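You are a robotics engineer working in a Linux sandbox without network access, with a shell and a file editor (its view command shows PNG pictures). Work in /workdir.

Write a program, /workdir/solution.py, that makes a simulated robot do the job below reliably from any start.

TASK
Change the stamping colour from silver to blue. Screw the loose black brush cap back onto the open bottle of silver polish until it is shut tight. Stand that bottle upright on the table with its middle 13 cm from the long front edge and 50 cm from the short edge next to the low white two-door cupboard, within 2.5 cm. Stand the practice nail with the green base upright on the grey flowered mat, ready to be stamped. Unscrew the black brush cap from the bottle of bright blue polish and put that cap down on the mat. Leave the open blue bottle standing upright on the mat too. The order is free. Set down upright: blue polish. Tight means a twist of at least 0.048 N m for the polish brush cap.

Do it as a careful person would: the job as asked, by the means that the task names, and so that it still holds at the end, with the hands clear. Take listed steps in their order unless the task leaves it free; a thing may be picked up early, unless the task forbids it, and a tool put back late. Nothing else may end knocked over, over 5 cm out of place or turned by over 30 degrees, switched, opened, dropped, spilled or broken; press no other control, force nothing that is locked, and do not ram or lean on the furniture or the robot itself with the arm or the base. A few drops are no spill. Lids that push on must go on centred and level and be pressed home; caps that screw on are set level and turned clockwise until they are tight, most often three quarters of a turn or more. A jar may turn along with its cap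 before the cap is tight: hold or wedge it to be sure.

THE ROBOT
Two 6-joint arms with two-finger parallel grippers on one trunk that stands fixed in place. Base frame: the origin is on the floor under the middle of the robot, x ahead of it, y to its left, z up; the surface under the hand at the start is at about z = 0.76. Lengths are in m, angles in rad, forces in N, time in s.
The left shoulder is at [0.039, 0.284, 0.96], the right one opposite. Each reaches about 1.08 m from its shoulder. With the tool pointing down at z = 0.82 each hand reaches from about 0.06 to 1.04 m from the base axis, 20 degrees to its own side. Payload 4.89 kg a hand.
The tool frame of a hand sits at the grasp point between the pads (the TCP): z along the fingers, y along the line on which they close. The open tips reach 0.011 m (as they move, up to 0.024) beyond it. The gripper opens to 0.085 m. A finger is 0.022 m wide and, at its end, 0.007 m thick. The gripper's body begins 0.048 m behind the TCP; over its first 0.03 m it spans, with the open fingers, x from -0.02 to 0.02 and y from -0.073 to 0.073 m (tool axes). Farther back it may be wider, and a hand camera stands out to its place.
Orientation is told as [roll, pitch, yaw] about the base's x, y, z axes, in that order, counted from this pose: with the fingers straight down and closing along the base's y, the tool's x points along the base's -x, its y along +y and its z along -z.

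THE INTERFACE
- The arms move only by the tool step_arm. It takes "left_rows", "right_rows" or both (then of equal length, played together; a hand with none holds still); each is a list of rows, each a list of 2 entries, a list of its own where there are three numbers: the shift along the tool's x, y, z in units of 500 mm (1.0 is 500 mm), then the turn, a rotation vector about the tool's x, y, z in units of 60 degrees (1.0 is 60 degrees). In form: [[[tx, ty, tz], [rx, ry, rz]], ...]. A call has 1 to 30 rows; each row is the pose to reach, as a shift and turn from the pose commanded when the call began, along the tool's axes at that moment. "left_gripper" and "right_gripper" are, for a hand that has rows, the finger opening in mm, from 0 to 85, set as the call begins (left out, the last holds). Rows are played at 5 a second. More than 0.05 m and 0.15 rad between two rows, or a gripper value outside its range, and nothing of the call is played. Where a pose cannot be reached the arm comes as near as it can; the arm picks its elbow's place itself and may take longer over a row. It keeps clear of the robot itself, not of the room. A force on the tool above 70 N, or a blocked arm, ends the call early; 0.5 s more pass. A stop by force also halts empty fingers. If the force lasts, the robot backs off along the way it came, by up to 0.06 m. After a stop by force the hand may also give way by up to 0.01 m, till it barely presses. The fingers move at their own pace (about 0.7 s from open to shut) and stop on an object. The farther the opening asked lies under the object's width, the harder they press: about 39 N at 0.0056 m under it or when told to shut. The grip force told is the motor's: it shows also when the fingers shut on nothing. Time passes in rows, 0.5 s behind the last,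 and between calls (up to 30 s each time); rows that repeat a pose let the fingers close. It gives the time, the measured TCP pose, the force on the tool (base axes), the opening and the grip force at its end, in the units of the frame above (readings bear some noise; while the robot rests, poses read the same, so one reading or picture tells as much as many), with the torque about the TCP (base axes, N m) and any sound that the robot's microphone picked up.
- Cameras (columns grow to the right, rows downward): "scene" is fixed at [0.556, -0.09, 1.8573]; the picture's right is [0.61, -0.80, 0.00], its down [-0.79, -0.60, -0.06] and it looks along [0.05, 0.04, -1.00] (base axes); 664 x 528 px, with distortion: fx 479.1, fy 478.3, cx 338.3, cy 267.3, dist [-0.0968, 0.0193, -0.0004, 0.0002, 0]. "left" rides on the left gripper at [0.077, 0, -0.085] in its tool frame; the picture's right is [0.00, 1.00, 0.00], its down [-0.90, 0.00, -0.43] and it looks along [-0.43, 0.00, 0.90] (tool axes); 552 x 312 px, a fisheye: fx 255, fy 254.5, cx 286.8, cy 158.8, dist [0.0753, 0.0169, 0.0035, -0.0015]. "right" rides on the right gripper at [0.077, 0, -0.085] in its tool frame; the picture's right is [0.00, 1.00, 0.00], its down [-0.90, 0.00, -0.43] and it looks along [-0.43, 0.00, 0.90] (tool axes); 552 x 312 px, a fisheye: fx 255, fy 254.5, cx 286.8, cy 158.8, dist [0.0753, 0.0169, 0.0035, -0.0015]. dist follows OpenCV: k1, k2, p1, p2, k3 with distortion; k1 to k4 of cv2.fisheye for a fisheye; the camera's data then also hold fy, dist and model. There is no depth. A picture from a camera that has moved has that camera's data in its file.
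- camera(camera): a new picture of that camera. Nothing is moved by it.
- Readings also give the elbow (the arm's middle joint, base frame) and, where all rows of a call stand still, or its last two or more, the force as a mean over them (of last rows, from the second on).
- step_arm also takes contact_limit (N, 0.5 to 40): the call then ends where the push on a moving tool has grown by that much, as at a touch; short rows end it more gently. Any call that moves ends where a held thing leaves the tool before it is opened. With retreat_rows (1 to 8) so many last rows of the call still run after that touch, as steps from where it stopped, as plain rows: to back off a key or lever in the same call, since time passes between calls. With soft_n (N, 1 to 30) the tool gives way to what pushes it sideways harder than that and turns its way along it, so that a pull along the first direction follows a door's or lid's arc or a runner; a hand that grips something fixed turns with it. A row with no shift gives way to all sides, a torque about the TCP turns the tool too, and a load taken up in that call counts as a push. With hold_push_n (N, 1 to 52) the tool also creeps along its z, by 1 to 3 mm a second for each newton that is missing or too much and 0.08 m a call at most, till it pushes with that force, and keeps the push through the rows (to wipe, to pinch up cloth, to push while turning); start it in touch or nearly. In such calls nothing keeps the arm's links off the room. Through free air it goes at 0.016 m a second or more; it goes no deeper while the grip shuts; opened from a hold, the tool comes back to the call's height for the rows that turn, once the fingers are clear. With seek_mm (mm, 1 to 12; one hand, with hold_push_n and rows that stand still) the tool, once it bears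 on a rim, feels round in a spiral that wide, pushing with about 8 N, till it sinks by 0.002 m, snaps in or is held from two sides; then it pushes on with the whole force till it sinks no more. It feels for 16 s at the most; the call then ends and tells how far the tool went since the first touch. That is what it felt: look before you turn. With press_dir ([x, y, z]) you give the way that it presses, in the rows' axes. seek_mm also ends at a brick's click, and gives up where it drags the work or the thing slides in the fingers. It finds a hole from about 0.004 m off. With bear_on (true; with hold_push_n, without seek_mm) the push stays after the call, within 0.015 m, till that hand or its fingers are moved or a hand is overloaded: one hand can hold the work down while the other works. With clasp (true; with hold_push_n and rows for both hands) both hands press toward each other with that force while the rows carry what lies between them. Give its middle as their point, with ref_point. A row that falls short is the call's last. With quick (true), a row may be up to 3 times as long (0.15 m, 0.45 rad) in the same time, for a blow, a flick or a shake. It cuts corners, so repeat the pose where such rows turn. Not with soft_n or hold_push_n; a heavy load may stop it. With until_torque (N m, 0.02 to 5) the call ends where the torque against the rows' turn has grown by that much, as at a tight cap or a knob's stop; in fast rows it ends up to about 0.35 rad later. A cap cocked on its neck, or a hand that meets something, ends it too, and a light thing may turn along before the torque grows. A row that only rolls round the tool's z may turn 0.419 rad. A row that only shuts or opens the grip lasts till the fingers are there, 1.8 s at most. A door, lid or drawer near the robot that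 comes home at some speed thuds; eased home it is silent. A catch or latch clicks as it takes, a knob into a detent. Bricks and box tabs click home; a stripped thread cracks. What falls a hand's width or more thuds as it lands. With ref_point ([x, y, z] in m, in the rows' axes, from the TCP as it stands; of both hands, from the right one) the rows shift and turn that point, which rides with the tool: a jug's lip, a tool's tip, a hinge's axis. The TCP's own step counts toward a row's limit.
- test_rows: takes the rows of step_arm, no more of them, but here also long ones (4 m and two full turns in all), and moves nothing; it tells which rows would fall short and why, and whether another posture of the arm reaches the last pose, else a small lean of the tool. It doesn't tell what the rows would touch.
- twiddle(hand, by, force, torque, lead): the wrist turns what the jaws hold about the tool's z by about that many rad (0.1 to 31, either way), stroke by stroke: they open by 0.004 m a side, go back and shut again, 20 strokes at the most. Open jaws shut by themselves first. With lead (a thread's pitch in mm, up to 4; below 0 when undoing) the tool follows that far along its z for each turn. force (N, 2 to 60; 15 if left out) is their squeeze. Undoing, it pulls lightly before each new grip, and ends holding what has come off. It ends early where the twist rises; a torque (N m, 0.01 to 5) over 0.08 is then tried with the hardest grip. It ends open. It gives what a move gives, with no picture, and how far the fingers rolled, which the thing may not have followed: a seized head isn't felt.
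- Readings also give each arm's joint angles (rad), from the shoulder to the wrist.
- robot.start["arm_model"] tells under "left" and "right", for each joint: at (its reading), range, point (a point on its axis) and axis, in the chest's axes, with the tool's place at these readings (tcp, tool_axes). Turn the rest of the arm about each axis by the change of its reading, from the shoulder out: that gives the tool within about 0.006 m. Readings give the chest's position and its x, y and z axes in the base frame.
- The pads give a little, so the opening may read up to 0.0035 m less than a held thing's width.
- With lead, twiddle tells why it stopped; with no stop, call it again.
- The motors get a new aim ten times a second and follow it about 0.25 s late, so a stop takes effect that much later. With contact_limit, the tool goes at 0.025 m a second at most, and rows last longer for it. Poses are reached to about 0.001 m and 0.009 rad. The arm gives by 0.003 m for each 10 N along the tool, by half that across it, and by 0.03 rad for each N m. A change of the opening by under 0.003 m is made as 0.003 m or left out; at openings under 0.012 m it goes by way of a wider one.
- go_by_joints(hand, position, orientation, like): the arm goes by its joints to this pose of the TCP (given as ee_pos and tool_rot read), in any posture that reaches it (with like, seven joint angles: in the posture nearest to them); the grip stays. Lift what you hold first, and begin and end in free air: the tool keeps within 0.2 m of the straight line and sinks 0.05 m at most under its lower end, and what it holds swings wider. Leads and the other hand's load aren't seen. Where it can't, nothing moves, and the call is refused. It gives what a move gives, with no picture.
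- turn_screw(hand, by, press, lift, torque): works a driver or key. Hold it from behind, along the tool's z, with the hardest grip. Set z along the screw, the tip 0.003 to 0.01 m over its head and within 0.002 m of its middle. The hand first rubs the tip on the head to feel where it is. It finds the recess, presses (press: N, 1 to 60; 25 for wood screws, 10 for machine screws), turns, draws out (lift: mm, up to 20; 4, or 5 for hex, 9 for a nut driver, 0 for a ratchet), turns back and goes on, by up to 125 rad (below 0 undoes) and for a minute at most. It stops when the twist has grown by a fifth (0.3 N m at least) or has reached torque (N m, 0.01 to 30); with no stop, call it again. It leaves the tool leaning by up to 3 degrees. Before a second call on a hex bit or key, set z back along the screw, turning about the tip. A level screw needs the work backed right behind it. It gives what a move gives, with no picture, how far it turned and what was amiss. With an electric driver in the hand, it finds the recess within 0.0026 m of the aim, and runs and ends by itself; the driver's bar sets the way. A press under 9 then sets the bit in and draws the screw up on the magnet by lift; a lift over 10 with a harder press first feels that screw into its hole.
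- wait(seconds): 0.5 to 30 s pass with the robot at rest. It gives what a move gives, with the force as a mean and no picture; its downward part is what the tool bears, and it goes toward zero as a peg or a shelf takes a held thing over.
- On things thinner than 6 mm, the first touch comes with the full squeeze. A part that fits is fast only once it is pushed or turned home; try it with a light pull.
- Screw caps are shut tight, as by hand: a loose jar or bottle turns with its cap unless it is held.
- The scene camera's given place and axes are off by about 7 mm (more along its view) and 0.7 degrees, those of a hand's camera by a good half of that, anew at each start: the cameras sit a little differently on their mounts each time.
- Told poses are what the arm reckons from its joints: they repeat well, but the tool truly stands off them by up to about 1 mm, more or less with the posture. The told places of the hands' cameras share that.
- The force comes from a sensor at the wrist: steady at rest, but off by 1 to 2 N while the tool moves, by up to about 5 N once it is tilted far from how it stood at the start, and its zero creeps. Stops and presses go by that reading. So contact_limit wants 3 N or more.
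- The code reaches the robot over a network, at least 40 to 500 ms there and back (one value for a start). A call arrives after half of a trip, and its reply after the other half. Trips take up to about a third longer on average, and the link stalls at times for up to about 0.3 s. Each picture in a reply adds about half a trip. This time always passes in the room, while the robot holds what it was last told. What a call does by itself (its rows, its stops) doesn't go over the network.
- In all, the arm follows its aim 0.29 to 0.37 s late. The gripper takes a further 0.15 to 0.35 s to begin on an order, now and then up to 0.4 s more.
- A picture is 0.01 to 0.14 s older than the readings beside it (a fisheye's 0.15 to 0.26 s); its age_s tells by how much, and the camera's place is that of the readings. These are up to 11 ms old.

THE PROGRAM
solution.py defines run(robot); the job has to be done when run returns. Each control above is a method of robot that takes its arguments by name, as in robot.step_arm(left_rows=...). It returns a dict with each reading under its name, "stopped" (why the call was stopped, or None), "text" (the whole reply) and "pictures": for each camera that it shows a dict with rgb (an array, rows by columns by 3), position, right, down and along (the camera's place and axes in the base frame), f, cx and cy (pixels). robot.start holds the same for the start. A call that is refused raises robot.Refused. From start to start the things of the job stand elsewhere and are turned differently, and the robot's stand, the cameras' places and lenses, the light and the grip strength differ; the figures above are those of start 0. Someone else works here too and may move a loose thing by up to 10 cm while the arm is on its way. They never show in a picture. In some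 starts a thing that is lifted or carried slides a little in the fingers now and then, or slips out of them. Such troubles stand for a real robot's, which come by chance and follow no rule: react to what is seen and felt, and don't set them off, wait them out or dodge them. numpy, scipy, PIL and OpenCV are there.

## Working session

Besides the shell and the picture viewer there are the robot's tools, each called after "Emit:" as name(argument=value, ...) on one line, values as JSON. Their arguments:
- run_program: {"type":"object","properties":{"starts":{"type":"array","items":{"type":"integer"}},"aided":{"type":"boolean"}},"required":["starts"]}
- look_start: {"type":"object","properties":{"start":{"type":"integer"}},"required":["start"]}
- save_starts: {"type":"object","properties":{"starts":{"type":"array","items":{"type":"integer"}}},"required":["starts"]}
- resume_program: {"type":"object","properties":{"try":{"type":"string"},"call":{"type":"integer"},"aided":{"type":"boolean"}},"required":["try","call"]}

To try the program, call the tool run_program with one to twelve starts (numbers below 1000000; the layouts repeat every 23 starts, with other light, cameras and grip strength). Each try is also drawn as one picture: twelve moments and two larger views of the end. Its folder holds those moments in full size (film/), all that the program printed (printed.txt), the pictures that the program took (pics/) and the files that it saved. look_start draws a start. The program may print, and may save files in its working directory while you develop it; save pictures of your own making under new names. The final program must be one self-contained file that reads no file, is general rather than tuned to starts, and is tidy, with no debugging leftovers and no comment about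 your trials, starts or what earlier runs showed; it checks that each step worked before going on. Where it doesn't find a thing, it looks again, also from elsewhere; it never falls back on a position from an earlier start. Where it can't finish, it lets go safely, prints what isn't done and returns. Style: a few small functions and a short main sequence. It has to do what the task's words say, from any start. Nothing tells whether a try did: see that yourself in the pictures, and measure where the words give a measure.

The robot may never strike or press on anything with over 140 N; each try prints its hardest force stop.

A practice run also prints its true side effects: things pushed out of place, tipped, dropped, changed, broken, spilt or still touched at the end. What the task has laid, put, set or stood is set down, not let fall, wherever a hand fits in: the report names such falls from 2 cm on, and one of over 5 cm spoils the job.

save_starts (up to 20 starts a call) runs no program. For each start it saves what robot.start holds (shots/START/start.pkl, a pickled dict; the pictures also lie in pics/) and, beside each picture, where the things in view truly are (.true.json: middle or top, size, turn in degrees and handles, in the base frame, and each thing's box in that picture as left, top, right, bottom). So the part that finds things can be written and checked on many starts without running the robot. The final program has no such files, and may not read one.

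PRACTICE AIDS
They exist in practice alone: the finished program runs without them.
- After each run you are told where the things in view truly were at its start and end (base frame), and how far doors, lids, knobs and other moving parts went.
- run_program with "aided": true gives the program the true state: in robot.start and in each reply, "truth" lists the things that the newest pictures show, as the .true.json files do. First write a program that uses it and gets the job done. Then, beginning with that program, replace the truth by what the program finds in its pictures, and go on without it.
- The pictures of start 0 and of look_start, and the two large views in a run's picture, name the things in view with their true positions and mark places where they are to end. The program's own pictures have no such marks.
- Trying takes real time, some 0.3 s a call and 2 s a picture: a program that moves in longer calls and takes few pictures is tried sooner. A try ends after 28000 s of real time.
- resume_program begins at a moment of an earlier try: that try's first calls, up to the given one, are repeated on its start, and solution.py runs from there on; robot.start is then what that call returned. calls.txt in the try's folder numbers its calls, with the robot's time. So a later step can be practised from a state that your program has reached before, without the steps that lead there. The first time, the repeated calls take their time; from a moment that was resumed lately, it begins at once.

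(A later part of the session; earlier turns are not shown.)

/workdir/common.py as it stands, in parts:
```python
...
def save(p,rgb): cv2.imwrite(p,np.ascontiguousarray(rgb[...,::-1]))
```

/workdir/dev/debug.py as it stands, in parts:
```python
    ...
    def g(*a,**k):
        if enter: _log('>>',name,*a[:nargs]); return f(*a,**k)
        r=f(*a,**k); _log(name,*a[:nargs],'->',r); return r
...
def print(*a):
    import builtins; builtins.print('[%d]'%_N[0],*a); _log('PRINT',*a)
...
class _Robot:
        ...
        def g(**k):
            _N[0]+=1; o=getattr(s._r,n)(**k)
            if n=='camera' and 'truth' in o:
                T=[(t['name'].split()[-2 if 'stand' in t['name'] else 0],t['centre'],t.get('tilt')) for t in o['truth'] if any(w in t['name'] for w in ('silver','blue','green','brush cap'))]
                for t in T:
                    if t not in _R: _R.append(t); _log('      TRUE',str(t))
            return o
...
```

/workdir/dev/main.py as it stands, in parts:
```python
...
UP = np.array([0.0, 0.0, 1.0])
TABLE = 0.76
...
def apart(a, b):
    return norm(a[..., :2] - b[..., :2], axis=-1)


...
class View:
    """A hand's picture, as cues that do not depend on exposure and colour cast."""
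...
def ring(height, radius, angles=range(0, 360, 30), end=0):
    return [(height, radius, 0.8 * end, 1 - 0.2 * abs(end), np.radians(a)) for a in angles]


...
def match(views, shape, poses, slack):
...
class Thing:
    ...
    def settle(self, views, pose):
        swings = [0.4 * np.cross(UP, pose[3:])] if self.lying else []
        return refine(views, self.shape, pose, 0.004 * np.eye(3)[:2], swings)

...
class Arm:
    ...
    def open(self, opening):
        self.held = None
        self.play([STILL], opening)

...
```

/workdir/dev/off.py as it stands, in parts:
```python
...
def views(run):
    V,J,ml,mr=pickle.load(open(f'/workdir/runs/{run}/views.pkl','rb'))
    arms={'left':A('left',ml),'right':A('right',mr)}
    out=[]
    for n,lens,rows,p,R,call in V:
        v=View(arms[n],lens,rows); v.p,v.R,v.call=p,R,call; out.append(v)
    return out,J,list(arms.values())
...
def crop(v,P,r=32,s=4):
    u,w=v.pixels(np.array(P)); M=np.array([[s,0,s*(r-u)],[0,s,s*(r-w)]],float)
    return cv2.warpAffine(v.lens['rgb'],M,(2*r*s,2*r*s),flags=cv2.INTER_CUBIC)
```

```bash
cd /workdir && cat dev/debug.py dev/off.py dev/lg.sh dev/mont.py; ls runs | tail -30
```

```text
# ======== development hooks
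import pickle as _pk, time as _tm, functools as _ft
_LOG=open('log.txt','w'); _VIEWS=[]; _N=[0]; _R=[None]
def _f(x):
    if isinstance(x,np.ndarray): return np.array2string(x if x.size<13 else x.ravel()[:3],precision=4,suppress_small=True,max_line_width=300).replace('\n','')
    if isinstance(x,(float,np.floating)): return '%.3f'%x
    if isinstance(x,(Thing,Arm)): return x.name
    if isinstance(x,View): return 'v%d'%x.n
    if isinstance(x,Job) or callable(x): return ''
    if isinstance(x,list) and x and isinstance(x[0],tuple) and len(x[0])==4: return next((k for k,v in globals().items() if v is x),'shape')
    if isinstance(x,(list,tuple)): return '('+' '.join(_f(y) for y in x[:3])+')'
    return str(x)
def _log(*a): _LOG.write('[%d] '%_N[0]+' '.join(_f(x) for x in a)+'\n'); _LOG.flush()
def _wrap(owner,name,nargs=9,enter=False):
    f=getattr(owner,name) if owner else globals()[name]
    @_ft.wraps(f)
    def g(*a,**k):
        if enter: _log('>>',name,*a[:nargs]); return f(*a,**k)
        r=f(*a,**k); _log(name,*a[:nargs],'->',r); return r
    setattr(owner,name,g) if owner else globals().__setitem__(name,g)
_look=Arm.look
def _look2(self,rows=FINGER_ROW):
    v=_look(self,rows); v.n=len(_VIEWS); _VIEWS.append((self.name,v.lens,rows,self.position,self.axes,_N[0])); return v
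Arm.look=_look2
_play=Arm.play
def _play2(self,rows,opening=None,**o):
    try: return _play(self,rows,opening,**o)
    finally:
        s=self.readings['stopped']
        if s or o or (opening is not None and len(rows)==1):
            _log('  play',self.name,opening,o and list(o),self.position,'yaw %.0f'%yaw_of(self.axes),'F',self.read('wrist_force'),'Tz',self.read('wrist_torque')[2],'w %.1f/%.0f'%(1000*self.read('width'),self.read('grasp_force')),'TOUCH' if s and 'changed by as much' in s else s or '')
Arm.play=_play2
for _n in ('find_mat','find_corner','cap_on_neck','brush_score'): _wrap(None,_n,0)
_search=Thing.search
def _search2(self,views,low,high):
    r=_search(self,views,low,high); _log('search',self.name,views[0],'n%d'%len(views),r[0][0],r[0][1][:2],'az %.0f'%azimuth(r[0][1][3:]) if self.lying else '','2nd',r[1][0],r[1][1][:2].round(2)); return r
Thing.search=_search2
def print(*a):
    import builtins; builtins.print('[%d]'%_N[0],*a); _log('PRINT',*a)
for _n in ('aim_brush','roomiest'): _wrap(Job,_n,0)
for _n in ('shut_silver','place_silver','open_blue','place_blue','place_nail','make_safe','hold','pick_cap','turn_cap','lay_cap','pull_cap','take','insert_cap','screw_on','unscrew'): _wrap(Job,_n,3,True)
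_refine=refine
def refine(views,shape,pose,shifts,swings=()):
    r=_refine(views,shape,pose,shifts,swings)
    import sys
    if sys._getframe(2).f_code.co_name not in ('search','_wrap','g'): _log('    refine',views,shape,'->',r)
    return r
class _Robot:
    def __init__(s,r): s._r=r; s.start=r.start; s.Refused=r.Refused
    def __getattr__(s,n):
        def g(**k):
            _N[0]+=1; o=getattr(s._r,n)(**k)
            if n=='camera' and 'truth' in o:
                T=[(t['name'].split()[-2 if 'stand' in t['name'] else 0],t['centre'],t.get('tilt')) for t in o['truth'] if any(w in t['name'] for w in ('silver','blue','green','brush cap'))]
                for t in T:
                    if t not in _R: _R.append(t); _log('      TRUE',str(t))
            return o
        return g
_run=run; _init=Job.__init__
def _init2(self,robot): _init(self,robot); _R[0]=self
Job.__init__=_init2
def run(robot):
    try: _run(_Robot(robot))
    finally:
        j=_R[0]; _log('mounts',j.left.mount,j.right.mount)
        _pk.dump((_VIEWS,{k:getattr(j,k,None) for k in ('mat','corner','free','area')},j.left.mount,j.right.mount),open('views.pkl','wb'))
import sys,pickle,importlib,warnings; sys.path[:0]=['/workdir','/workdir/dev']
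warnings.simplefilter('ignore')
from main import *
import main
from common import grid as tile,save
np.set_printoptions(precision=4,suppress=True,linewidth=200)
class A:
    def __init__(s,n,m): s.name=n; s.mount=m
def views(run):
    V,J,ml,mr=pickle.load(open(f'/workdir/runs/{run}/views.pkl','rb'))
    arms={'left':A('left',ml),'right':A('right',mr)}
    out=[]
    for n,lens,rows,p,R,call in V:
        v=View(arms[n],lens,rows); v.p,v.R,v.call=p,R,call; out.append(v)
    return out,J,list(arms.values())
def show(a,k,o=0): return np.repeat(np.uint8(np.clip(np.nan_to_num(a)*k+o,0,255))[::-1,::-1,None],3,2)
def crop(v,P,r=32,s=4):
    u,w=v.pixels(np.array(P)); M=np.array([[s,0,s*(r-u)],[0,s,s*(r-w)]],float)
    return cv2.warpAffine(v.lens['rgb'],M,(2*r*s,2*r*s),flags=cv2.INTER_CUBIC)
#!/bin/bash
# lg.sh run from-call to-call [grep]
grep -v "TRUE" /workdir/runs/$1/log.txt | awk -F'[][]' -v a=$2 -v b=$3 '$2>=a && $2<=b' | grep -E "${4:-.}" | sed 's/  */ /g; s/ 0\. 0\. 1\. //g; s/contact_limit/cl/; s/None //' | cut -c1-${W:-150}
import sys,glob,cv2,numpy as np
sys.path.insert(0,'/workdir')
from common import grid
run=sys.argv[1]; sc=float(sys.argv[2]); n=int(sys.argv[3]); sel=sys.argv[4:]
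fs=sorted(f for f in glob.glob(f'/workdir/runs/{run}*/pics/*.png') if (not sel and '000_' not in f and 'scene' not in f) or any(f.split('/')[-1].startswith(s) for s in sel))
ims=[]
for f in fs:
    im=cv2.resize(cv2.imread(f),(int(552*sc),int(312*sc)),interpolation=cv2.INTER_CUBIC); cv2.putText(im,f.split('/')[-1],(5,18),0,0.6,(0,0,255),2); ims.append(im)
cv2.imwrite('/workdir/view/a.png',grid(ims,n))
003_start0
004_start0
005_start0
006_start23
007_start23
008_start23
009_start23
010_start23
011_start23
012_start23
013_start23
014_start1
014_start2
014_start3
014_start4
014_start5
014_start6
015_start1
016_start1
016_start4
```

```bash
cd /workdir && cat dev/main.py dev/debug.py > solution.py && python -c "import solution" ; rm -f log.txt; ls runs/014_start3; cat common.py | head -40
```

```text
calls.txt
data.pkl
film
film.png
pics
printed.txt
solution.py
import numpy as np, cv2, json, pickle
def project(cam, P):
    P=np.asarray(P,float); d=P-np.asarray(cam['position'])
    x=d@np.asarray(cam['right']); y=d@np.asarray(cam['down']); z=d@np.asarray(cam['along'])
    k=np.asarray(cam['dist'])
    if cam['model']=='fisheye':
        r=np.hypot(x,y); th=np.arctan2(r,z); t2=th*th
        td=th*(1+t2*(k[0]+t2*(k[1]+t2*(k[2]+t2*k[3]))))
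        s=td/np.maximum(r,1e-9); u=x*s; v=y*s
    else:
        a=x/z;b=y/z;r2=a*a+b*b; g=1+r2*(k[0]+r2*(k[1]+r2*k[4]))
        u=a*g+2*k[2]*a*b+k[3]*(r2+2*a*a); v=b*g+k[2]*(r2+2*b*b)+2*k[3]*a*b
    return np.stack([cam['cx']+cam['f']*u,cam['cy']+cam['fy']*v],-1)
def top(cam,x0,x1,y0,y1,z,res):
    xs=np.arange(x1,x0,-res); ys=np.arange(y1,y0,-res)
    X,Y=np.meshgrid(xs,ys,indexing='ij')
    uv=project(cam,np.stack([X,Y,np.full_like(X,z)],-1)).astype(np.float32)
    return cv2.remap(cam['rgb'],uv[...,0],uv[...,1],cv2.INTER_CUBIC)
def load(s):
    d=pickle.load(open(f'/workdir/shots/{s}/start.pkl','rb'))
    T={}
    for c in ['scene','left','right']:
        for t in json.load(open(f'/workdir/shots/{s}/pics/000_{c}.true.json'))['things']:
            T[t['name']]=t
    return d,T
def loadpic(p):
    c=json.load(open(p[:-4]+'.json')); c['rgb']=cv2.imread(p)[...,::-1].copy()
    for k in ['position','right','down','along','dist']: c[k]=np.array(c[k])
    return c
def grid(ims,n):
    ims=list(ims)
    while len(ims)%n: ims.append(np.zeros_like(ims[0]))
    return np.vstack([np.hstack(ims[i:i+n]) for i in range(0,len(ims),n)])
def save(p,rgb): cv2.imwrite(p,np.ascontiguousarray(rgb[...,::-1]))
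```

Emit:
run_program(starts=[0,1,3,4], aided=true)

```text
start 0: the program ran to its end; ended at 1462 s after 860 calls; force stops 1, the hardest at 87 N; side effects: none; picture: runs/017_start0/film.png
truly, at the start (base frame, m): silver stamping polish middle [0.531, -0.203, 0.783], turned -151.0 degrees; table front strip top [0.605, -0.05, 0.76], turned -90.0 degrees; practice nail on the green stand middle [0.915, 0.208, 0.777], turned -90.0 degrees; flowered work mat middle [0.898, -0.05, 0.761], turned -90.0 degrees; blue stamping polish middle [0.65, -0.2, 0.783], turned -90.0 degrees; polish brush cap middle [0.65, -0.2, 0.798], turned -90.0 degrees; polish brush cap middle [0.815, -0.365, 0.798], turned -101.0 degrees; polish brush cap middle [0.875, -0.31, 0.798], turned -87.0 degrees; polish brush cap middle [0.82, -0.43, 0.798], turned -59.0 degrees; white stamping polish middle [0.815, -0.365, 0.783], turned -101.0 degrees; polish brush cap middle [0.885, -0.37, 0.798], turned -73.0 degrees; black stamping polish middle [0.875, -0.31, 0.783], turned -87.0 degrees; gel polish bottle middle [0.82, -0.43, 0.783], turned -59.0 degrees; practice nail on the pink stand middle [0.8, 0.205, 0.777], turned -86.0 degrees; practice nail on the white stand middle [0.79, 0.12, 0.778], turned -95.0 degrees; practice nail on the yellow stand middle [0.805, 0.265, 0.777], turned -68.0 degrees
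truly, at the end (base frame, m): silver stamping polish middle [0.611, 0.204, 0.783], turned -180.0 degrees; table front strip top [0.605, -0.05, 0.76], turned -90.0 degrees; practice nail on the green stand middle [0.89, 0.076, 0.778], turned -97.0 degrees; flowered work mat middle [0.898, -0.05, 0.761], turned -90.0 degrees; blue stamping polish middle [0.615, 0.204, 0.852], turned -86.0 degrees; polish brush cap middle [0.615, 0.204, 0.866], turned -86.0 degrees; sticky roll middle [0.69, 0.399, 0.783], turned to -0.0 degrees (shut 0.0, open 360.0); lint roller middle [0.69, 0.45, 0.783], turned -90.0 degrees; polish brush cap middle [0.611, 0.204, 0.798], turned -5.0 degrees; polish brush cap middle [0.815, -0.365, 0.798], turned -101.0 degrees; polish brush cap middle [0.82, -0.43, 0.798], turned -59.0 degrees; white stamping polish middle [0.815, -0.365, 0.783], turned -101.0 degrees; gel polish bottle middle [0.82, -0.43, 0.783], turned -59.0 degrees; clean-up brush middle [0.814, 0.373, 0.764], turned 3.0 degrees; practice nail on the yellow stand middle [0.805, 0.265, 0.777], turned -68.0 degrees; dotting tool middle [0.812, 0.33, 0.764], turned -4.0 degrees
truly, parts that move: sticky roll turns from 0 (shut) to 360 (open) degrees: -0 at the start, -0 to -0 on the way, -0 at the end; jelly stamper head slides from 0 (shut) to 4 (open) mm: -0 at the start, -0 to -0 on the way, -0 at the end; dispenser lid turns from 0 (shut) to 125 (open) degrees: 0 at the start, 0 to 0 on the way, 0 at the end; dryer fan turns from 0 (shut) to 360 (open) degrees: 0 at the start, 0 to 0 on the way, 0 at the end
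[63] shut_silver: the silver bottle has slipped from the fingers
[75] shut_silver: the silver bottle has slipped from the fingers
[243] place_silver: the silver bottle does not stand where it should
[257] place_silver: the right hand did not get through
[318] place_silver: the silver bottle is not found
[336] place_silver: the silver bottle is not where it was expected
[358] place_silver: the silver bottle is not where it was expected
[407] open_blue: the blue bottle is not found
[455] open_blue: the blue bottle is not found
[503] open_blue: the blue bottle is not found
[551] open_blue: the blue bottle is not found
[599] open_blue: the blue bottle is not found
[647] place_blue: the blue bottle is not found
[695] place_blue: the blue bottle is not found
[743] place_blue: the blue bottle is not found
[791] place_blue: the blue bottle is not found
[839] place_blue: the blue bottle is not found
[860] Not done: standing the silver bottle in its place; unscrewing the blue cap and laying it on the mat; standing the blue bottle on the mat

start 1: the program ran to its end; ended at 647 s after 310 calls; force stops 0; side effects: none; picture: runs/017_start1/film.png
truly, at the start (base frame, m): silver stamping polish middle [0.725, -0.004, 0.783], turned -108.0 degrees; table front strip top [0.655, -0.1, 0.76], turned -90.0 degrees; practice nail on the green stand middle [0.977, 0.16, 0.777], turned 42.0 degrees; flowered work mat middle [0.948, -0.1, 0.761], turned -90.0 degrees; blue stamping polish middle [0.7, -0.25, 0.783], turned -90.0 degrees; polish brush cap middle [0.7, -0.25, 0.798], turned -90.0 degrees; polish brush cap middle [0.865, -0.415, 0.798], turned -101.0 degrees; sticky roll middle [0.74, 0.349, 0.783], turned to -0.0 degrees (shut 0.0,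 open 360.0); polish brush cap middle [0.925, -0.36, 0.798], turned -87.0 degrees; white stamping polish middle [0.865, -0.415, 0.783], turned -101.0 degrees; polish brush cap middle [0.87, -0.48, 0.798], turned -59.0 degrees; practice nail on the white stand middle [0.84, 0.07, 0.778], turned -95.0 degrees; practice nail on the pink stand middle [0.85, 0.155, 0.777], turned -86.0 degrees; practice nail on the grey stand middle [0.833, 0.015, 0.778], turned -78.0 degrees; polish brush cap middle [0.935, -0.42, 0.798], turned -73.0 degrees; black stamping polish middle [0.925, -0.36, 0.783], turned -87.0 degrees
truly, at the end (base frame, m): silver stamping polish middle [0.656, 0.153, 0.783], turned -141.0 degrees; table front strip top [0.655, -0.1, 0.76], turned -90.0 degrees; practice nail on the green stand middle [0.877, 0.048, 0.778], turned 52.0 degrees; flowered work mat middle [0.948, -0.1, 0.761], turned -90.0 degrees; blue stamping polish middle [0.857, -0.257, 0.785], turned -20.0 degrees; lint roller middle [0.74, 0.4, 0.783], turned -90.0 degrees; sticky roll middle [0.74, 0.349, 0.783], turned to -0.0 degrees (shut 0.0, open 360.0); polish brush cap middle [0.656, 0.153, 0.798], turned -7.0 degrees; polish brush cap middle [0.865, -0.415, 0.798], turned -101.0 degrees; polish brush cap middle [0.87, -0.48, 0.798], turned -59.0 degrees; white stamping polish middle [0.865, -0.415, 0.783], turned -101.0 degrees
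truly, parts that move: sticky roll turns from 0 (shut) to 360 (open) degrees: -0 at the start, -0 to -0 on the way, -0 at the end; jelly stamper head slides from 0 (shut) to 4 (open) mm: -0 at the start, -0 to -0 on the way, -0 at the end; dispenser lid turns from 0 (shut) to 125 (open) degrees: 0 at the start, 0 to 0 on the way, 0 at the end; dryer fan turns from 0 (shut) to 360 (open) degrees: 0 at the start, 0 to 0 on the way, 0 at the end
[310] Done.

start 3: the program ran to its end; ended at 1674 s after 832 calls; force stops 1, the hardest at 71 N; side effects: blue polish tipped; picture: runs/017_start3/film.png
truly, at the start (base frame, m): silver stamping polish middle [0.572, 0.232, 0.783], turned -7.0 degrees; table front strip top [0.605, 0.0, 0.76], turned -90.0 degrees; practice nail on the green stand middle [0.913, 0.247, 0.777], turned 20.0 degrees; flowered work mat middle [0.898, 0.0, 0.761], turned -90.0 degrees; blue stamping polish middle [0.65, -0.15, 0.783], turned -90.0 degrees; polish brush cap middle [0.65, -0.15, 0.798], turned -90.0 degrees; sticky roll middle [0.69, 0.449, 0.783], turned to -0.0 degrees (shut 0.0, open 360.0); lint roller middle [0.69, 0.5, 0.783], turned -90.0 degrees; practice nail on the pink stand middle [0.8, 0.255, 0.777], turned -86.0 degrees; practice nail on the yellow stand middle [0.805, 0.315, 0.777], turned -68.0 degrees; practice nail on the white stand middle [0.79, 0.17, 0.778], turned -95.0 degrees; polish brush cap middle [0.815, -0.315, 0.798], turned -101.0 degrees; dotting tool middle [0.812, 0.38, 0.764], turned -4.0 degrees; practice nail on the grey stand middle [0.783, 0.115, 0.778], turned -78.0 degrees; clean-up brush middle [0.815, 0.423, 0.764], turned 3.0 degrees; practice nail on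 the black stand middle [0.85, 0.175, 0.778], turned -104.0 degrees
truly, at the end (base frame, m): silver stamping polish middle [0.587, 0.265, 0.783], turned 17.0 degrees; table front strip top [0.605, 0.0, 0.76], turned -90.0 degrees; practice nail on the green stand middle [0.907, 0.126, 0.778], turned 1.0 degrees; flowered work mat middle [0.898, 0.0, 0.761], turned -90.0 degrees; blue stamping polish middle [0.621, 0.248, 0.773], turned 161.0 degrees; polish brush cap middle [0.587, 0.265, 0.798], turned 2.0 degrees; sticky roll middle [0.69, 0.449, 0.783], turned to -0.0 degrees (shut 0.0, open 360.0); lint roller middle [0.69, 0.5, 0.783], turned -90.0 degrees; polish brush cap middle [0.635, 0.244, 0.773], turned 161.0 degrees; polish brush cap middle [0.82, -0.38, 0.798], turned -59.0 degrees; polish brush cap middle [0.815, -0.315, 0.798], turned -101.0 degrees; gel polish bottle middle [0.82, -0.38, 0.783], turned -59.0 degrees; practice nail on the yellow stand middle [0.805, 0.315, 0.777], turned -68.0 degrees; white stamping polish middle [0.815, -0.315, 0.783], turned -101.0 degrees; clean-up brush middle [0.815, 0.423, 0.764], turned 3.0 degrees; dotting tool middle [0.812, 0.38, 0.764], turned -4.0 degrees
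truly, parts that move: sticky roll turns from 0 (shut) to 360 (open) degrees: -0 at the start, -0 to -0 on the way, -0 at the end; jelly stamper head slides from 0 (shut) to 4 (open) mm: -0 at the start, -0 to -0 on the way, -0 at the end; dispenser lid turns from 0 (shut) to 125 (open) degrees: 0 at the start, 0 to 0 on the way, 0 at the end; dryer fan turns from 0 (shut) to 360 (open) degrees: 0 at the start, 0 to 0 on the way, 0 at the end; dryer power key slides from 0 (shut) to 2 (open) mm: -0 at the start, -0 to -0 on the way, -0 at the end; long timer key slides from 0 (shut) to 2 (open) mm: -0 at the start, -0 to -0 on the way, -0 at the end
[207] place_silver: the silver bottle does not stand where it should
[221] place_silver: the left hand did not get through
[306] open_blue: the blue bottle is not found
[354] open_blue: the blue bottle is not found
[402] open_blue: the blue bottle is not found
[450] open_blue: the blue bottle is not found
[498] open_blue: the blue bottle is not found
[546] place_blue: the blue bottle is not found
[594] place_blue: the blue bottle is not found
[642] place_blue: the blue bottle is not found
[690] place_blue: the blue bottle is not found
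[738] place_blue: the blue bottle is not found
[748] place_nail: the fingers did not get hold of it
[827] place_nail: the green nail is not found
[832] Not done: unscrewing the blue cap and laying it on the mat; standing the blue bottle on the mat

start 4: the program ran to its end; ended at 1061 s after 549 calls; force stops 0; side effects: none; picture: runs/017_start4/film.png
truly, at the start (base frame, m): silver stamping polish middle [0.461, 0.043, 0.783], turned 171.0 degrees; table front strip top [0.555, -0.1, 0.76], turned -90.0 degrees; practice nail on the green stand middle [0.87, 0.148, 0.777], turned 130.0 degrees; flowered work mat middle [0.848, -0.1, 0.761], turned -90.0 degrees; blue stamping polish middle [0.6, -0.25, 0.783], turned -90.0 degrees; polish brush cap middle [0.6, -0.25, 0.798], turned -90.0 degrees; polish brush cap middle [0.765, -0.415, 0.798], turned -101.0 degrees; polish brush cap middle [0.825, -0.36, 0.798], turned -87.0 degrees; polish brush cap middle [0.77, -0.48, 0.798], turned -59.0 degrees; white stamping polish middle [0.765, -0.415, 0.783], turned -101.0 degrees; sticky roll middle [0.64, 0.349, 0.783], turned to -0.0 degrees (shut 0.0, open 360.0); polish brush cap middle [0.835, -0.42, 0.798], turned -73.0 degrees; practice nail on the pink stand middle [0.75, 0.155, 0.777], turned -86.0 degrees; practice nail on the white stand middle [0.74, 0.07, 0.778], turned -95.0 degrees; black stamping polish middle [0.825, -0.36, 0.783], turned -87.0 degrees; practice nail on the yellow stand middle [0.755, 0.215, 0.777], turned -68.0 degrees
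truly, at the end (base frame, m): silver stamping polish middle [0.558, 0.153, 0.783], turned 120.0 degrees; table front strip top [0.555, -0.1, 0.76], turned -90.0 degrees; practice nail on the green stand middle [0.849, 0.018, 0.778], turned 152.0 degrees; flowered work mat middle [0.848, -0.101, 0.761], turned -90.0 degrees; blue stamping polish middle [0.757, -0.258, 0.785], turned 171.0 degrees; lint roller middle [0.64, 0.4, 0.783], turned -90.0 degrees; sticky roll middle [0.64, 0.349, 0.783], turned to -0.0 degrees (shut 0.0, open 360.0); polish brush cap middle [0.558, 0.153, 0.798], turned -9.0 degrees; polish brush cap middle [0.765, -0.415, 0.798], turned -101.0 degrees; polish brush cap middle [0.77, -0.48, 0.798], turned -59.0 degrees; white stamping polish middle [0.765, -0.415, 0.783], turned -101.0 degrees; gel polish bottle middle [0.77, -0.48, 0.783], turned -59.0 degrees; clean-up brush middle [0.764, 0.323, 0.764], turned 3.0 degrees; polish brush cap middle [0.825, -0.36, 0.798], turned -87.0 degrees; polish brush cap middle [0.835, -0.42, 0.798], turned -73.0 degrees; dotting tool middle [0.762, 0.28, 0.764], turned -4.0 degrees
truly, parts that move: sticky roll turns from 0 (shut) to 360 (open) degrees: -0 at the start, -0 to -0 on the way, -0 at the end; jelly stamper head slides from 0 (shut) to 4 (open) mm: -0 at the start, -0 to -0 on the way, -0 at the end; dispenser lid turns from 0 (shut) to 125 (open) degrees: 0 at the start, 0 to 0 on the way, 0 at the end; dryer fan turns from 0 (shut) to 360 (open) degrees: 0 at the start, 0 to 0 on the way, 0 at the end; long timer key slides from 0 (shut) to 2 (open) mm: -0 at the start, -0 to -0 on the way, -0 at the end
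[340] place_nail: the green nail is not found
[392] place_nail: the green nail is not found
[444] place_nail: the green nail is not found
[496] place_nail: the green nail is not found
[548] place_nail: the green nail is not found
[549] Not done: standing the green nail on the mat
```

```bash
cd /workdir && W=190 dev/lg.sh 017_start0 195 262; echo; W=190 dev/lg.sh 017_start3 185 222 'search|roomiest|PRINT|>>'
```

```text
[200] search silver bottle v55 n3 0.400 [0.7399 0.152 ] 2nd 0.331 [0.61 0.2 ]
[204] search silver bottle v58 n2 0.267 [0.757 0.1466] 2nd 0.233 [0.76 0.13]
[208] search silver bottle v60 n2 0.302 [0.6109 0.2103] 2nd 0.289 [0.63 0.22]
[234] search silver bottle v62 n12 0.501 [0.7695 0.3192] 2nd 0.440 [ 0.65 -0.2 ]
[238] search silver bottle v74 n2 0.212 [0.7968 0.2838] 2nd 0.176 [0.79 0.33]
[243] search silver bottle v76 n2 0.540 [ 0.6518 -0.1985] 2nd 0.275 [ 0.67 -0.21]
[243] PRINT place_silver: the silver bottle does not stand where it should
[243] >> make_safe 
[244] play right 40 {} [ 0.6508 -0.1992 0.8995] yaw 75 F [-0.9 0. -0.1] Tz 0.020 w 40.0/0 
[244] >> place_silver 
[248] search silver bottle v78 n2 0.462 [ 0.6512 -0.2 ] 2nd 0.249 [ 0.67 -0.21]
[248] >> take right silver bottle
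[251] refine (v80) SILVER_BODY -> (0.476 [ 0.652 -0.1975 0.76])
[252] play right (cl) [ 0.6513 -0.1998 0.7923] yaw 50 F [-1. 0. 0.6] Tz 0.020 w 51.9/0 
[253] play right 23.500 {} [ 0.6513 -0.1998 0.7922] yaw 50 F [-0.9 -0.3 0.6] Tz 0.020 w 26.7/18 
[257] play right {} [0.6164 0.2057 0.8479] yaw 48 F [-1.5 -1.3 6.5] Tz 0.030 w 27.6/22 stopped in row 2 (right hand): the force on the tool passed its limit at 87 N (the readings are from af
[257] PRINT place_silver: the right hand did not get through
[257] >> make_safe 
[258] play right (cl) [0.6169 0.2058 0.8481] yaw 48 F [-0.8 -0.5 1.4] Tz 0.030 w 27.6/22 TOUCH
[259] play right 40 {} [0.6169 0.2057 0.8485] yaw 48 F [-0.5 -0.7 1.3] Tz 0.020 w 40.5/0 
[260] >> place_silver 

[202] search silver bottle v50 n12 0.446 [ 0.6472 -0.1499] 2nd 0.410 [0.68 0.37]
[207] search silver bottle v62 n2 0.457 [ 0.6498 -0.1502] 2nd 0.304 [ 0.66 -0.16]
[207] PRINT place_silver: the silver bottle does not stand where it should
[207] >> make_safe 
[208] >> place_silver 
[212] search silver bottle v64 n2 0.447 [ 0.6488 -0.1497] 2nd 0.310 [ 0.66 -0.16]
[213] >> take left silver bottle
[221] PRINT place_silver: the left hand did not get through
[221] >> make_safe 
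```

```bash
cd /workdir && W=170 dev/lg.sh 017_start0 170 196 'search|roomiest|PRINT|>>|refine'; W=170 dev/lg.sh 017_start3 160 180 'search|roomiest|PRINT|>>'; cat > /tmp/a.py <<'E'
import sys; sys.path.insert(0,'/workdir/dev')
from off import *
ims=[]
V,J,arms=views('017_start0')
for i,P in [(51,(0.61,0.2,0.79)),(52,(0.61,0.2,0.79)),(53,(0.611,0.204,0.79)),(54,(0.611,0.204,0.79)),(76,(0.65,-0.2,0.79)),(77,(0.65,-0.2,0.79))]:
    ims.append(crop(V[i],P,45,3))
V,J,arms=views('017_start3')
for i in [40,41,43,44]: ims.append(crop(V[i],(0.587,0.265,0.79),45,3))
for i in [62,63]: ims.append(crop(V[i],(0.65,-0.15,0.79),45,3))
save('/workdir/view/a.png',tile(ims,6))
E
python /tmp/a.py
```

```text
[172] >> place_silver 
[177] search silver bottle v50 n2 0.437 [ 0.5736 -0.02 ] 2nd 0.274 [ 0.59 -0.02]
[178] >> take left silver bottle
[181] refine (v52) SILVER_BODY -> (0.466 [ 0.5721 -0.0193 0.76])
[194] search silver bottle v53 n2 0.263 [0.6144 0.2126] 2nd 0.239 [0.63 0.22]
[162] search silver bottle v41 n2 0.292 [0.6253 0.2644] 2nd 0.283 [0.61 0.26]
[168] search silver bottle v43 n3 0.449 [0.738 0.2002] 2nd 0.279 [0.74 0.12]
[172] search silver bottle v46 n2 0.313 [0.7585 0.1915] 2nd 0.155 [0.75 0.17]
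[176] search silver bottle v48 n2 0.228 [0.7641 0.1173] 2nd 0.216 [0.76 0.14]
```

View /workdir/view/a.png

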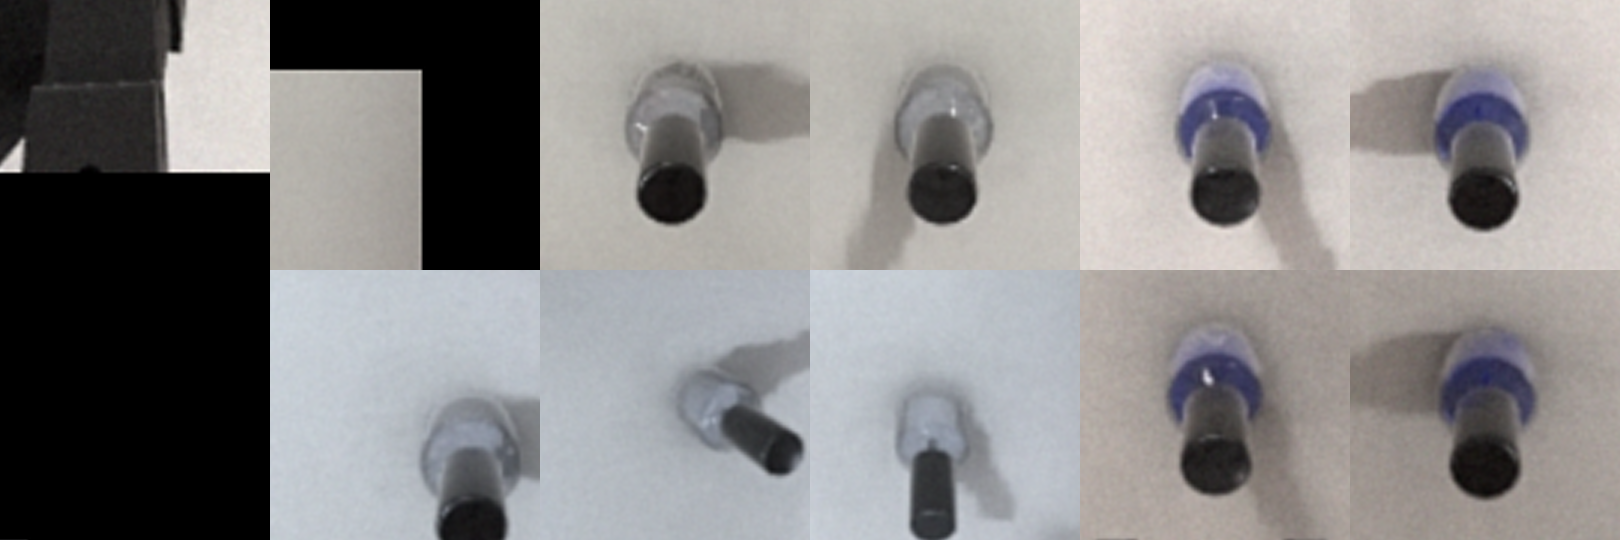

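```bash
cd /workdir && W=170 dev/lg.sh 017_start4 268 300 'search|roomiest|PRINT|>>|refine|play'; W=170 dev/lg.sh 017_start3 738 760 ; for s in 0 1 3 4; do grep -E "find_corner|find_mat" runs/017_start$s/log.txt | tail -1; done; cat > /tmp/a.py <<'E'
import sys; sys.path.insert(0,'/workdir/dev')
from off import *
ims=[]
for r,P in (('017_start4',(0.849,0.018,0.77)),('017_start1',(0.877,0.048,0.77)),('017_start0',(0.89,0.076,0.77)),('017_start3',(0.907,0.126,0.77))):
    V,J,arms=views(r)
    L=[l for l in open(f'/workdir/runs/{r}/log.txt') if 'search green' in l and ' n2 ' in l]
    print(r,[l.strip()[:60] for l in L[:4]])
    i=int(L[1 if r!='017_start3' else 2].split(' v')[1].split()[0])
    for v in V[i:i+2]:
        ims.append(crop(v,P,45,3))
        w=View.__new__(View); w.__dict__.update(v.__dict__); g=np.zeros((312,552),np.float32); g[:190]=v.cues['green']
        w.lens=dict(v.lens,rgb=np.repeat(np.uint8(np.clip(128+400*g,0,255))[...,None],3,2)); ims.append(crop(w,P,45,3))
save('/workdir/view/a.png',tile(ims,4))
E
python /tmp/a.py
```

```text
[271] search blue bottle v52 n2 0.516 [ 0.7574 -0.2573] 2nd 0.121 [ 0.77 -0.26]
[271] >> place_nail 
[276] search green nail v54 n2 0.339 [0.8704 0.1485] 2nd 0.043 [0.86 0.12]
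[276] roomiest -> [0.849 0.018 0.761]
[276] >> take left green nail
[279] refine (v56) NAIL -> (0.406 [0.8708 0.1486 0.76])
[280] play left (cl) [0.8702 0.1485 0.7972] yaw -48 F [0.5 0.8 0. ] Tz -0.030 w 40.0/0 
[281] play left 7 {} [0.8702 0.1485 0.7972] yaw -48 F [0.4 0.7 0.2] Tz -0.020 w 21.6/41 
[285] play left (cl) [0.8487 0.018 0.7985] yaw -27 F [ 0.1 0.4 -0.3] Tz -0.010 w 21.6/41 TOUCH
[286] play left 40 {} [0.8487 0.018 0.7985] yaw -27 F [ 0.3 0.5 -0.4] Tz -0.010 w 40.0/0 
[292] search green nail v57 n2 0.325 [0.8495 0.0181] 2nd 0.049 [ 0.83 -0.01]
[298] search green nail v59 n3 0.429 [0.851 0.0178] 2nd 0.200 [0.77 0.16]
[738] search blue bottle v307 n2 0.078 [0.6544 0.4164] 2nd 0.071 [0.68 0.38]
[738] PRINT place_blue: the blue bottle is not found
[738] >> make_safe 
[738] >> place_nail 
[742] search green nail v309 n2 0.342 [0.9124 0.2468] 2nd 0.062 [0.91 0.22]
[742] roomiest -> [0.907 0.125 0.761]
[742] >> take left green nail
[745] refine (v311) NAIL -> (0.403 [0.9124 0.2468 0.76])
[746] play left (cl) [0.912 0.2466 0.7967] yaw 4 F [ 1.1 -0.7 0.4] Tz 0.030 w 40.3/0 
[747] play left 7 {} [0.912 0.2467 0.7968] yaw 4 F [ 1.3 -0.7 0.4] Tz 0.030 w 6.7/0 
[748] play left 40 {} [0.912 0.2467 0.7968] yaw 4 F [ 1.2 -0.7 0.6] Tz 0.020 w 40.0/0 
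[748] PRINT place_nail: the fingers did not get hold of it
[748] >> make_safe 
[749] >> place_nail 
[753] search green nail v312 n2 0.035 [0.9389 0.2192] 2nd 0.034 [0.9 0.22]
[759] search green nail v314 n3 0.486 [1.0071 0.2487] 2nd 0.170 [0.78 0.25]
[38] find_corner -> ([0.482 0.703 0.76 ] [ 1. -0.  0.] [0. 1. 0.])
[40] find_corner -> ([0.526 0.653 0.76 ] [ 1. -0.  0.] [0. 1. 0.])
[39] find_corner -> ([0.478 0.753 0.76 ] [ 1. -0.  0.] [0. 1. 0.])
[38] find_corner -> ([0.428 0.653 0.76 ] [ 1. -0.  0.] [0. 1. 0.])
017_start4 ['[276] search green nail v54 n2 0.339 [0.8704 0.1485]  2nd 0.', '[292] search green nail v57 n2 0.325 [0.8495 0.0181]  2nd 0.', '[302] search green nail v62 n2 0.316 [0.8501 0.0179]  2nd 0.', '[332] search green nail v76 n2 0.306 [0.85   0.0179]  2nd 0.']
017_start1 ['[293] search green nail v61 n2 0.423 [0.9775 0.1597]  2nd 0.', '[309] search green nail v64 n2 0.336 [0.8767 0.048 ]  2nd 0.']
017_start0 ['[843] search green nail v356 n2 0.343 [0.9155 0.2092]  2nd 0', '[859] search green nail v359 n2 0.365 [0.8911 0.0768]  2nd 0']
017_start3 ['[742] search green nail v309 n2 0.342 [0.9124 0.2468]  2nd 0', '[753] search green nail v312 n2 0.035 [0.9389 0.2192]  2nd 0', '[763] search green nail v317 n2 0.445 [1.0068 0.2487]  2nd 0', '[779] search green nail v320 n2 0.326 [0.9064 0.1256]  2nd 0']
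```

View /workdir/view/a.png

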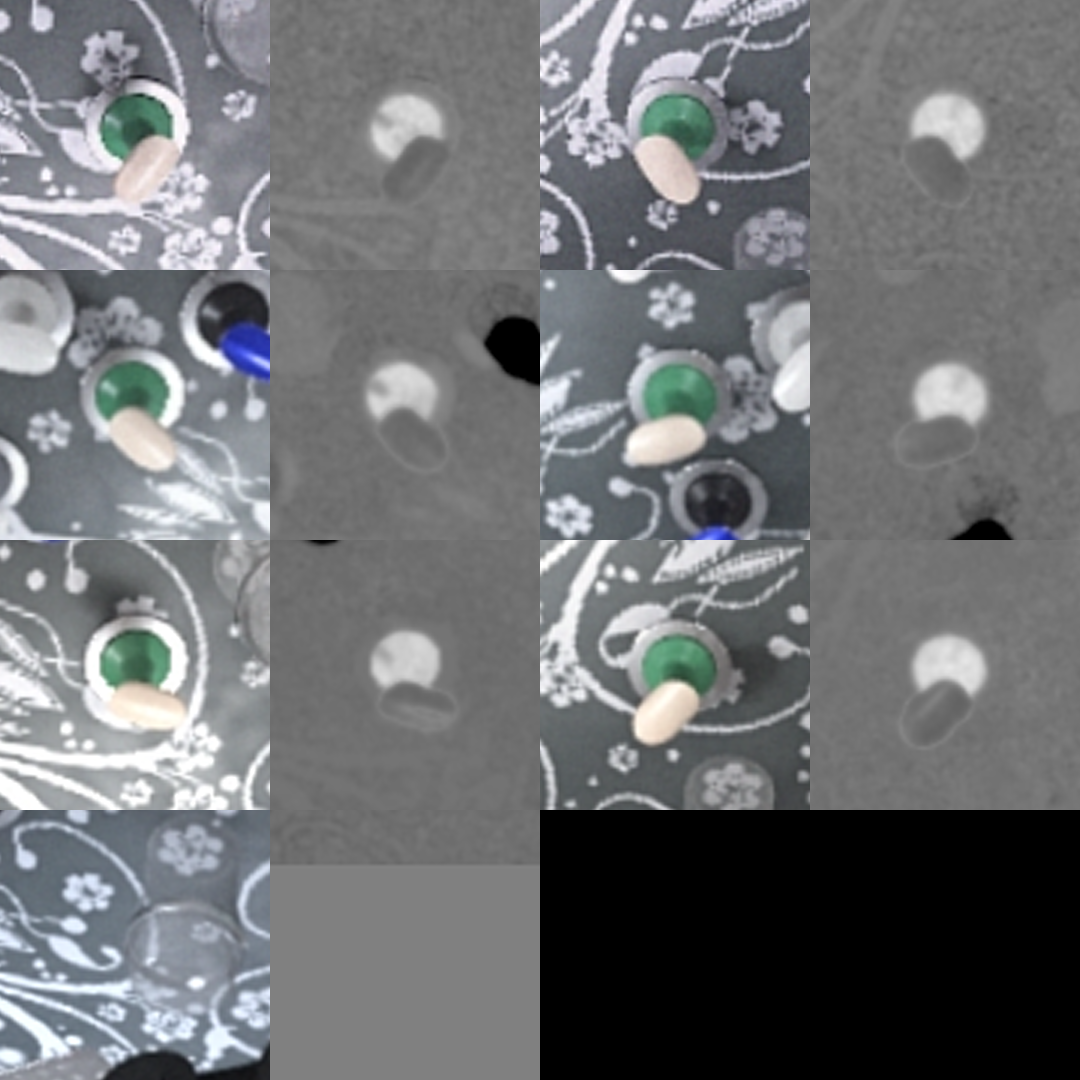

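```bash
cd /workdir && grep TRUE runs/017_start3/log.txt | grep -E "green|silver" | head -20; cat > dev/ds.py <<'E'
import sys,re,ast; sys.path.insert(0,'/workdir/dev')
from off import *
def closeups(run):
    """(thing name, views, truth dict, call) for each close search of a run"""
    V,J,arms=views(run); T={}; out=[]
    for l in open(f'/workdir/runs/{run}/log.txt'):
        if 'TRUE' in l:
            t=ast.literal_eval(l.split('TRUE')[1].strip()); T[t[0]]=t[1:]
        m=re.match(r'\[(\d+)\] search (\w+ \w+) v(\d+) n(\d+) ([-\d.]+) \[([^\]]*)\]',l)
        if m: out.append(dict(name=m[2],views=V[int(m[3]):int(m[3])+int(m[4])],T=dict(T),call=int(m[1]),score=float(m[5]),xy=np.array(m[6].split(),float),J=J))
    return out
E
cat > /tmp/a.py <<'E'
import sys; sys.path.insert(0,'/workdir/dev')
from ds import *
D=[d for s in (0,1,3,4) for d in closeups(f'017_start{s}') if d['name']=='green nail' and d['score']>0.29 and len(d['views'])<4][:14]
for r,h in ((0.0115,0.0025),(0.0105,0.0025),(0.010,0.003),(0.010,0.004),(0.0095,0.004),(0.009,0.005)):
    sh=[(1,'green',0.1,ring(h,r,range(-126,127,18)))]
    t=Thing('n',sh,None); o=[]
    for d in D:
        s,p=t.settle(d['views'],np.r_[d['xy'],TABLE,UP]); o.append((s,1000*apart(p,np.array(d['T']['green'][0]))))
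    o=np.array(o); print(r,h,o[:,0].round(2),np.median(o[:,1]).round(1))
E
python /tmp/a.py
```

```text
[3]       TRUE ('silver', [0.572, 0.232, 0.783], 0)
[3]       TRUE ('green', [0.913, 0.247, 0.777], 0)
[58]       TRUE ('silver', [0.568, -0.019, 0.783], 0)
[83]       TRUE ('silver', [0.568, -0.019, 0.784], 0)
[125]       TRUE ('silver', [0.568, -0.018, 0.784], 0)
[133]       TRUE ('silver', [0.568, -0.018, 0.783], 0)
[160]       TRUE ('silver', [0.608, 0.253, 0.783], 0)
[226]       TRUE ('silver', [0.609, 0.253, 0.783], 0)
[256]       TRUE ('silver', [0.587, 0.265, 0.783], 0)
[751]       TRUE ('green', [1.006, 0.249, 0.777], 0)
[777]       TRUE ('green', [0.907, 0.126, 0.778], 0)
0.0115 0.0025 [0.59 0.6  0.61 0.57 0.58 0.59 0.6  0.57 0.58 0.57 0.56 0.58 0.58 0.57] 0.9
0.0105 0.0025 [0.59 0.63 0.62 0.59 0.57 0.6  0.61 0.58 0.6  0.59 0.59 0.59 0.54 0.58] 0.6
0.01 0.003 [0.55 0.61 0.59 0.58 0.52 0.59 0.59 0.56 0.6  0.58 0.57 0.56 0.47 0.56] 0.6
0.01 0.004 [0.53 0.6  0.58 0.58 0.51 0.59 0.59 0.56 0.6  0.57 0.56 0.56 0.46 0.55] 1.0
0.0095 0.004 [0.46 0.55 0.53 0.53 0.45 0.58 0.55 0.52 0.58 0.53 0.52 0.5  0.4  0.51] 1.3
0.009 0.005 [0.36 0.46 0.46 0.47 0.43 0.55 0.5  0.47 0.55 0.46 0.45 0.45 0.36 0.45] 2.9
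```

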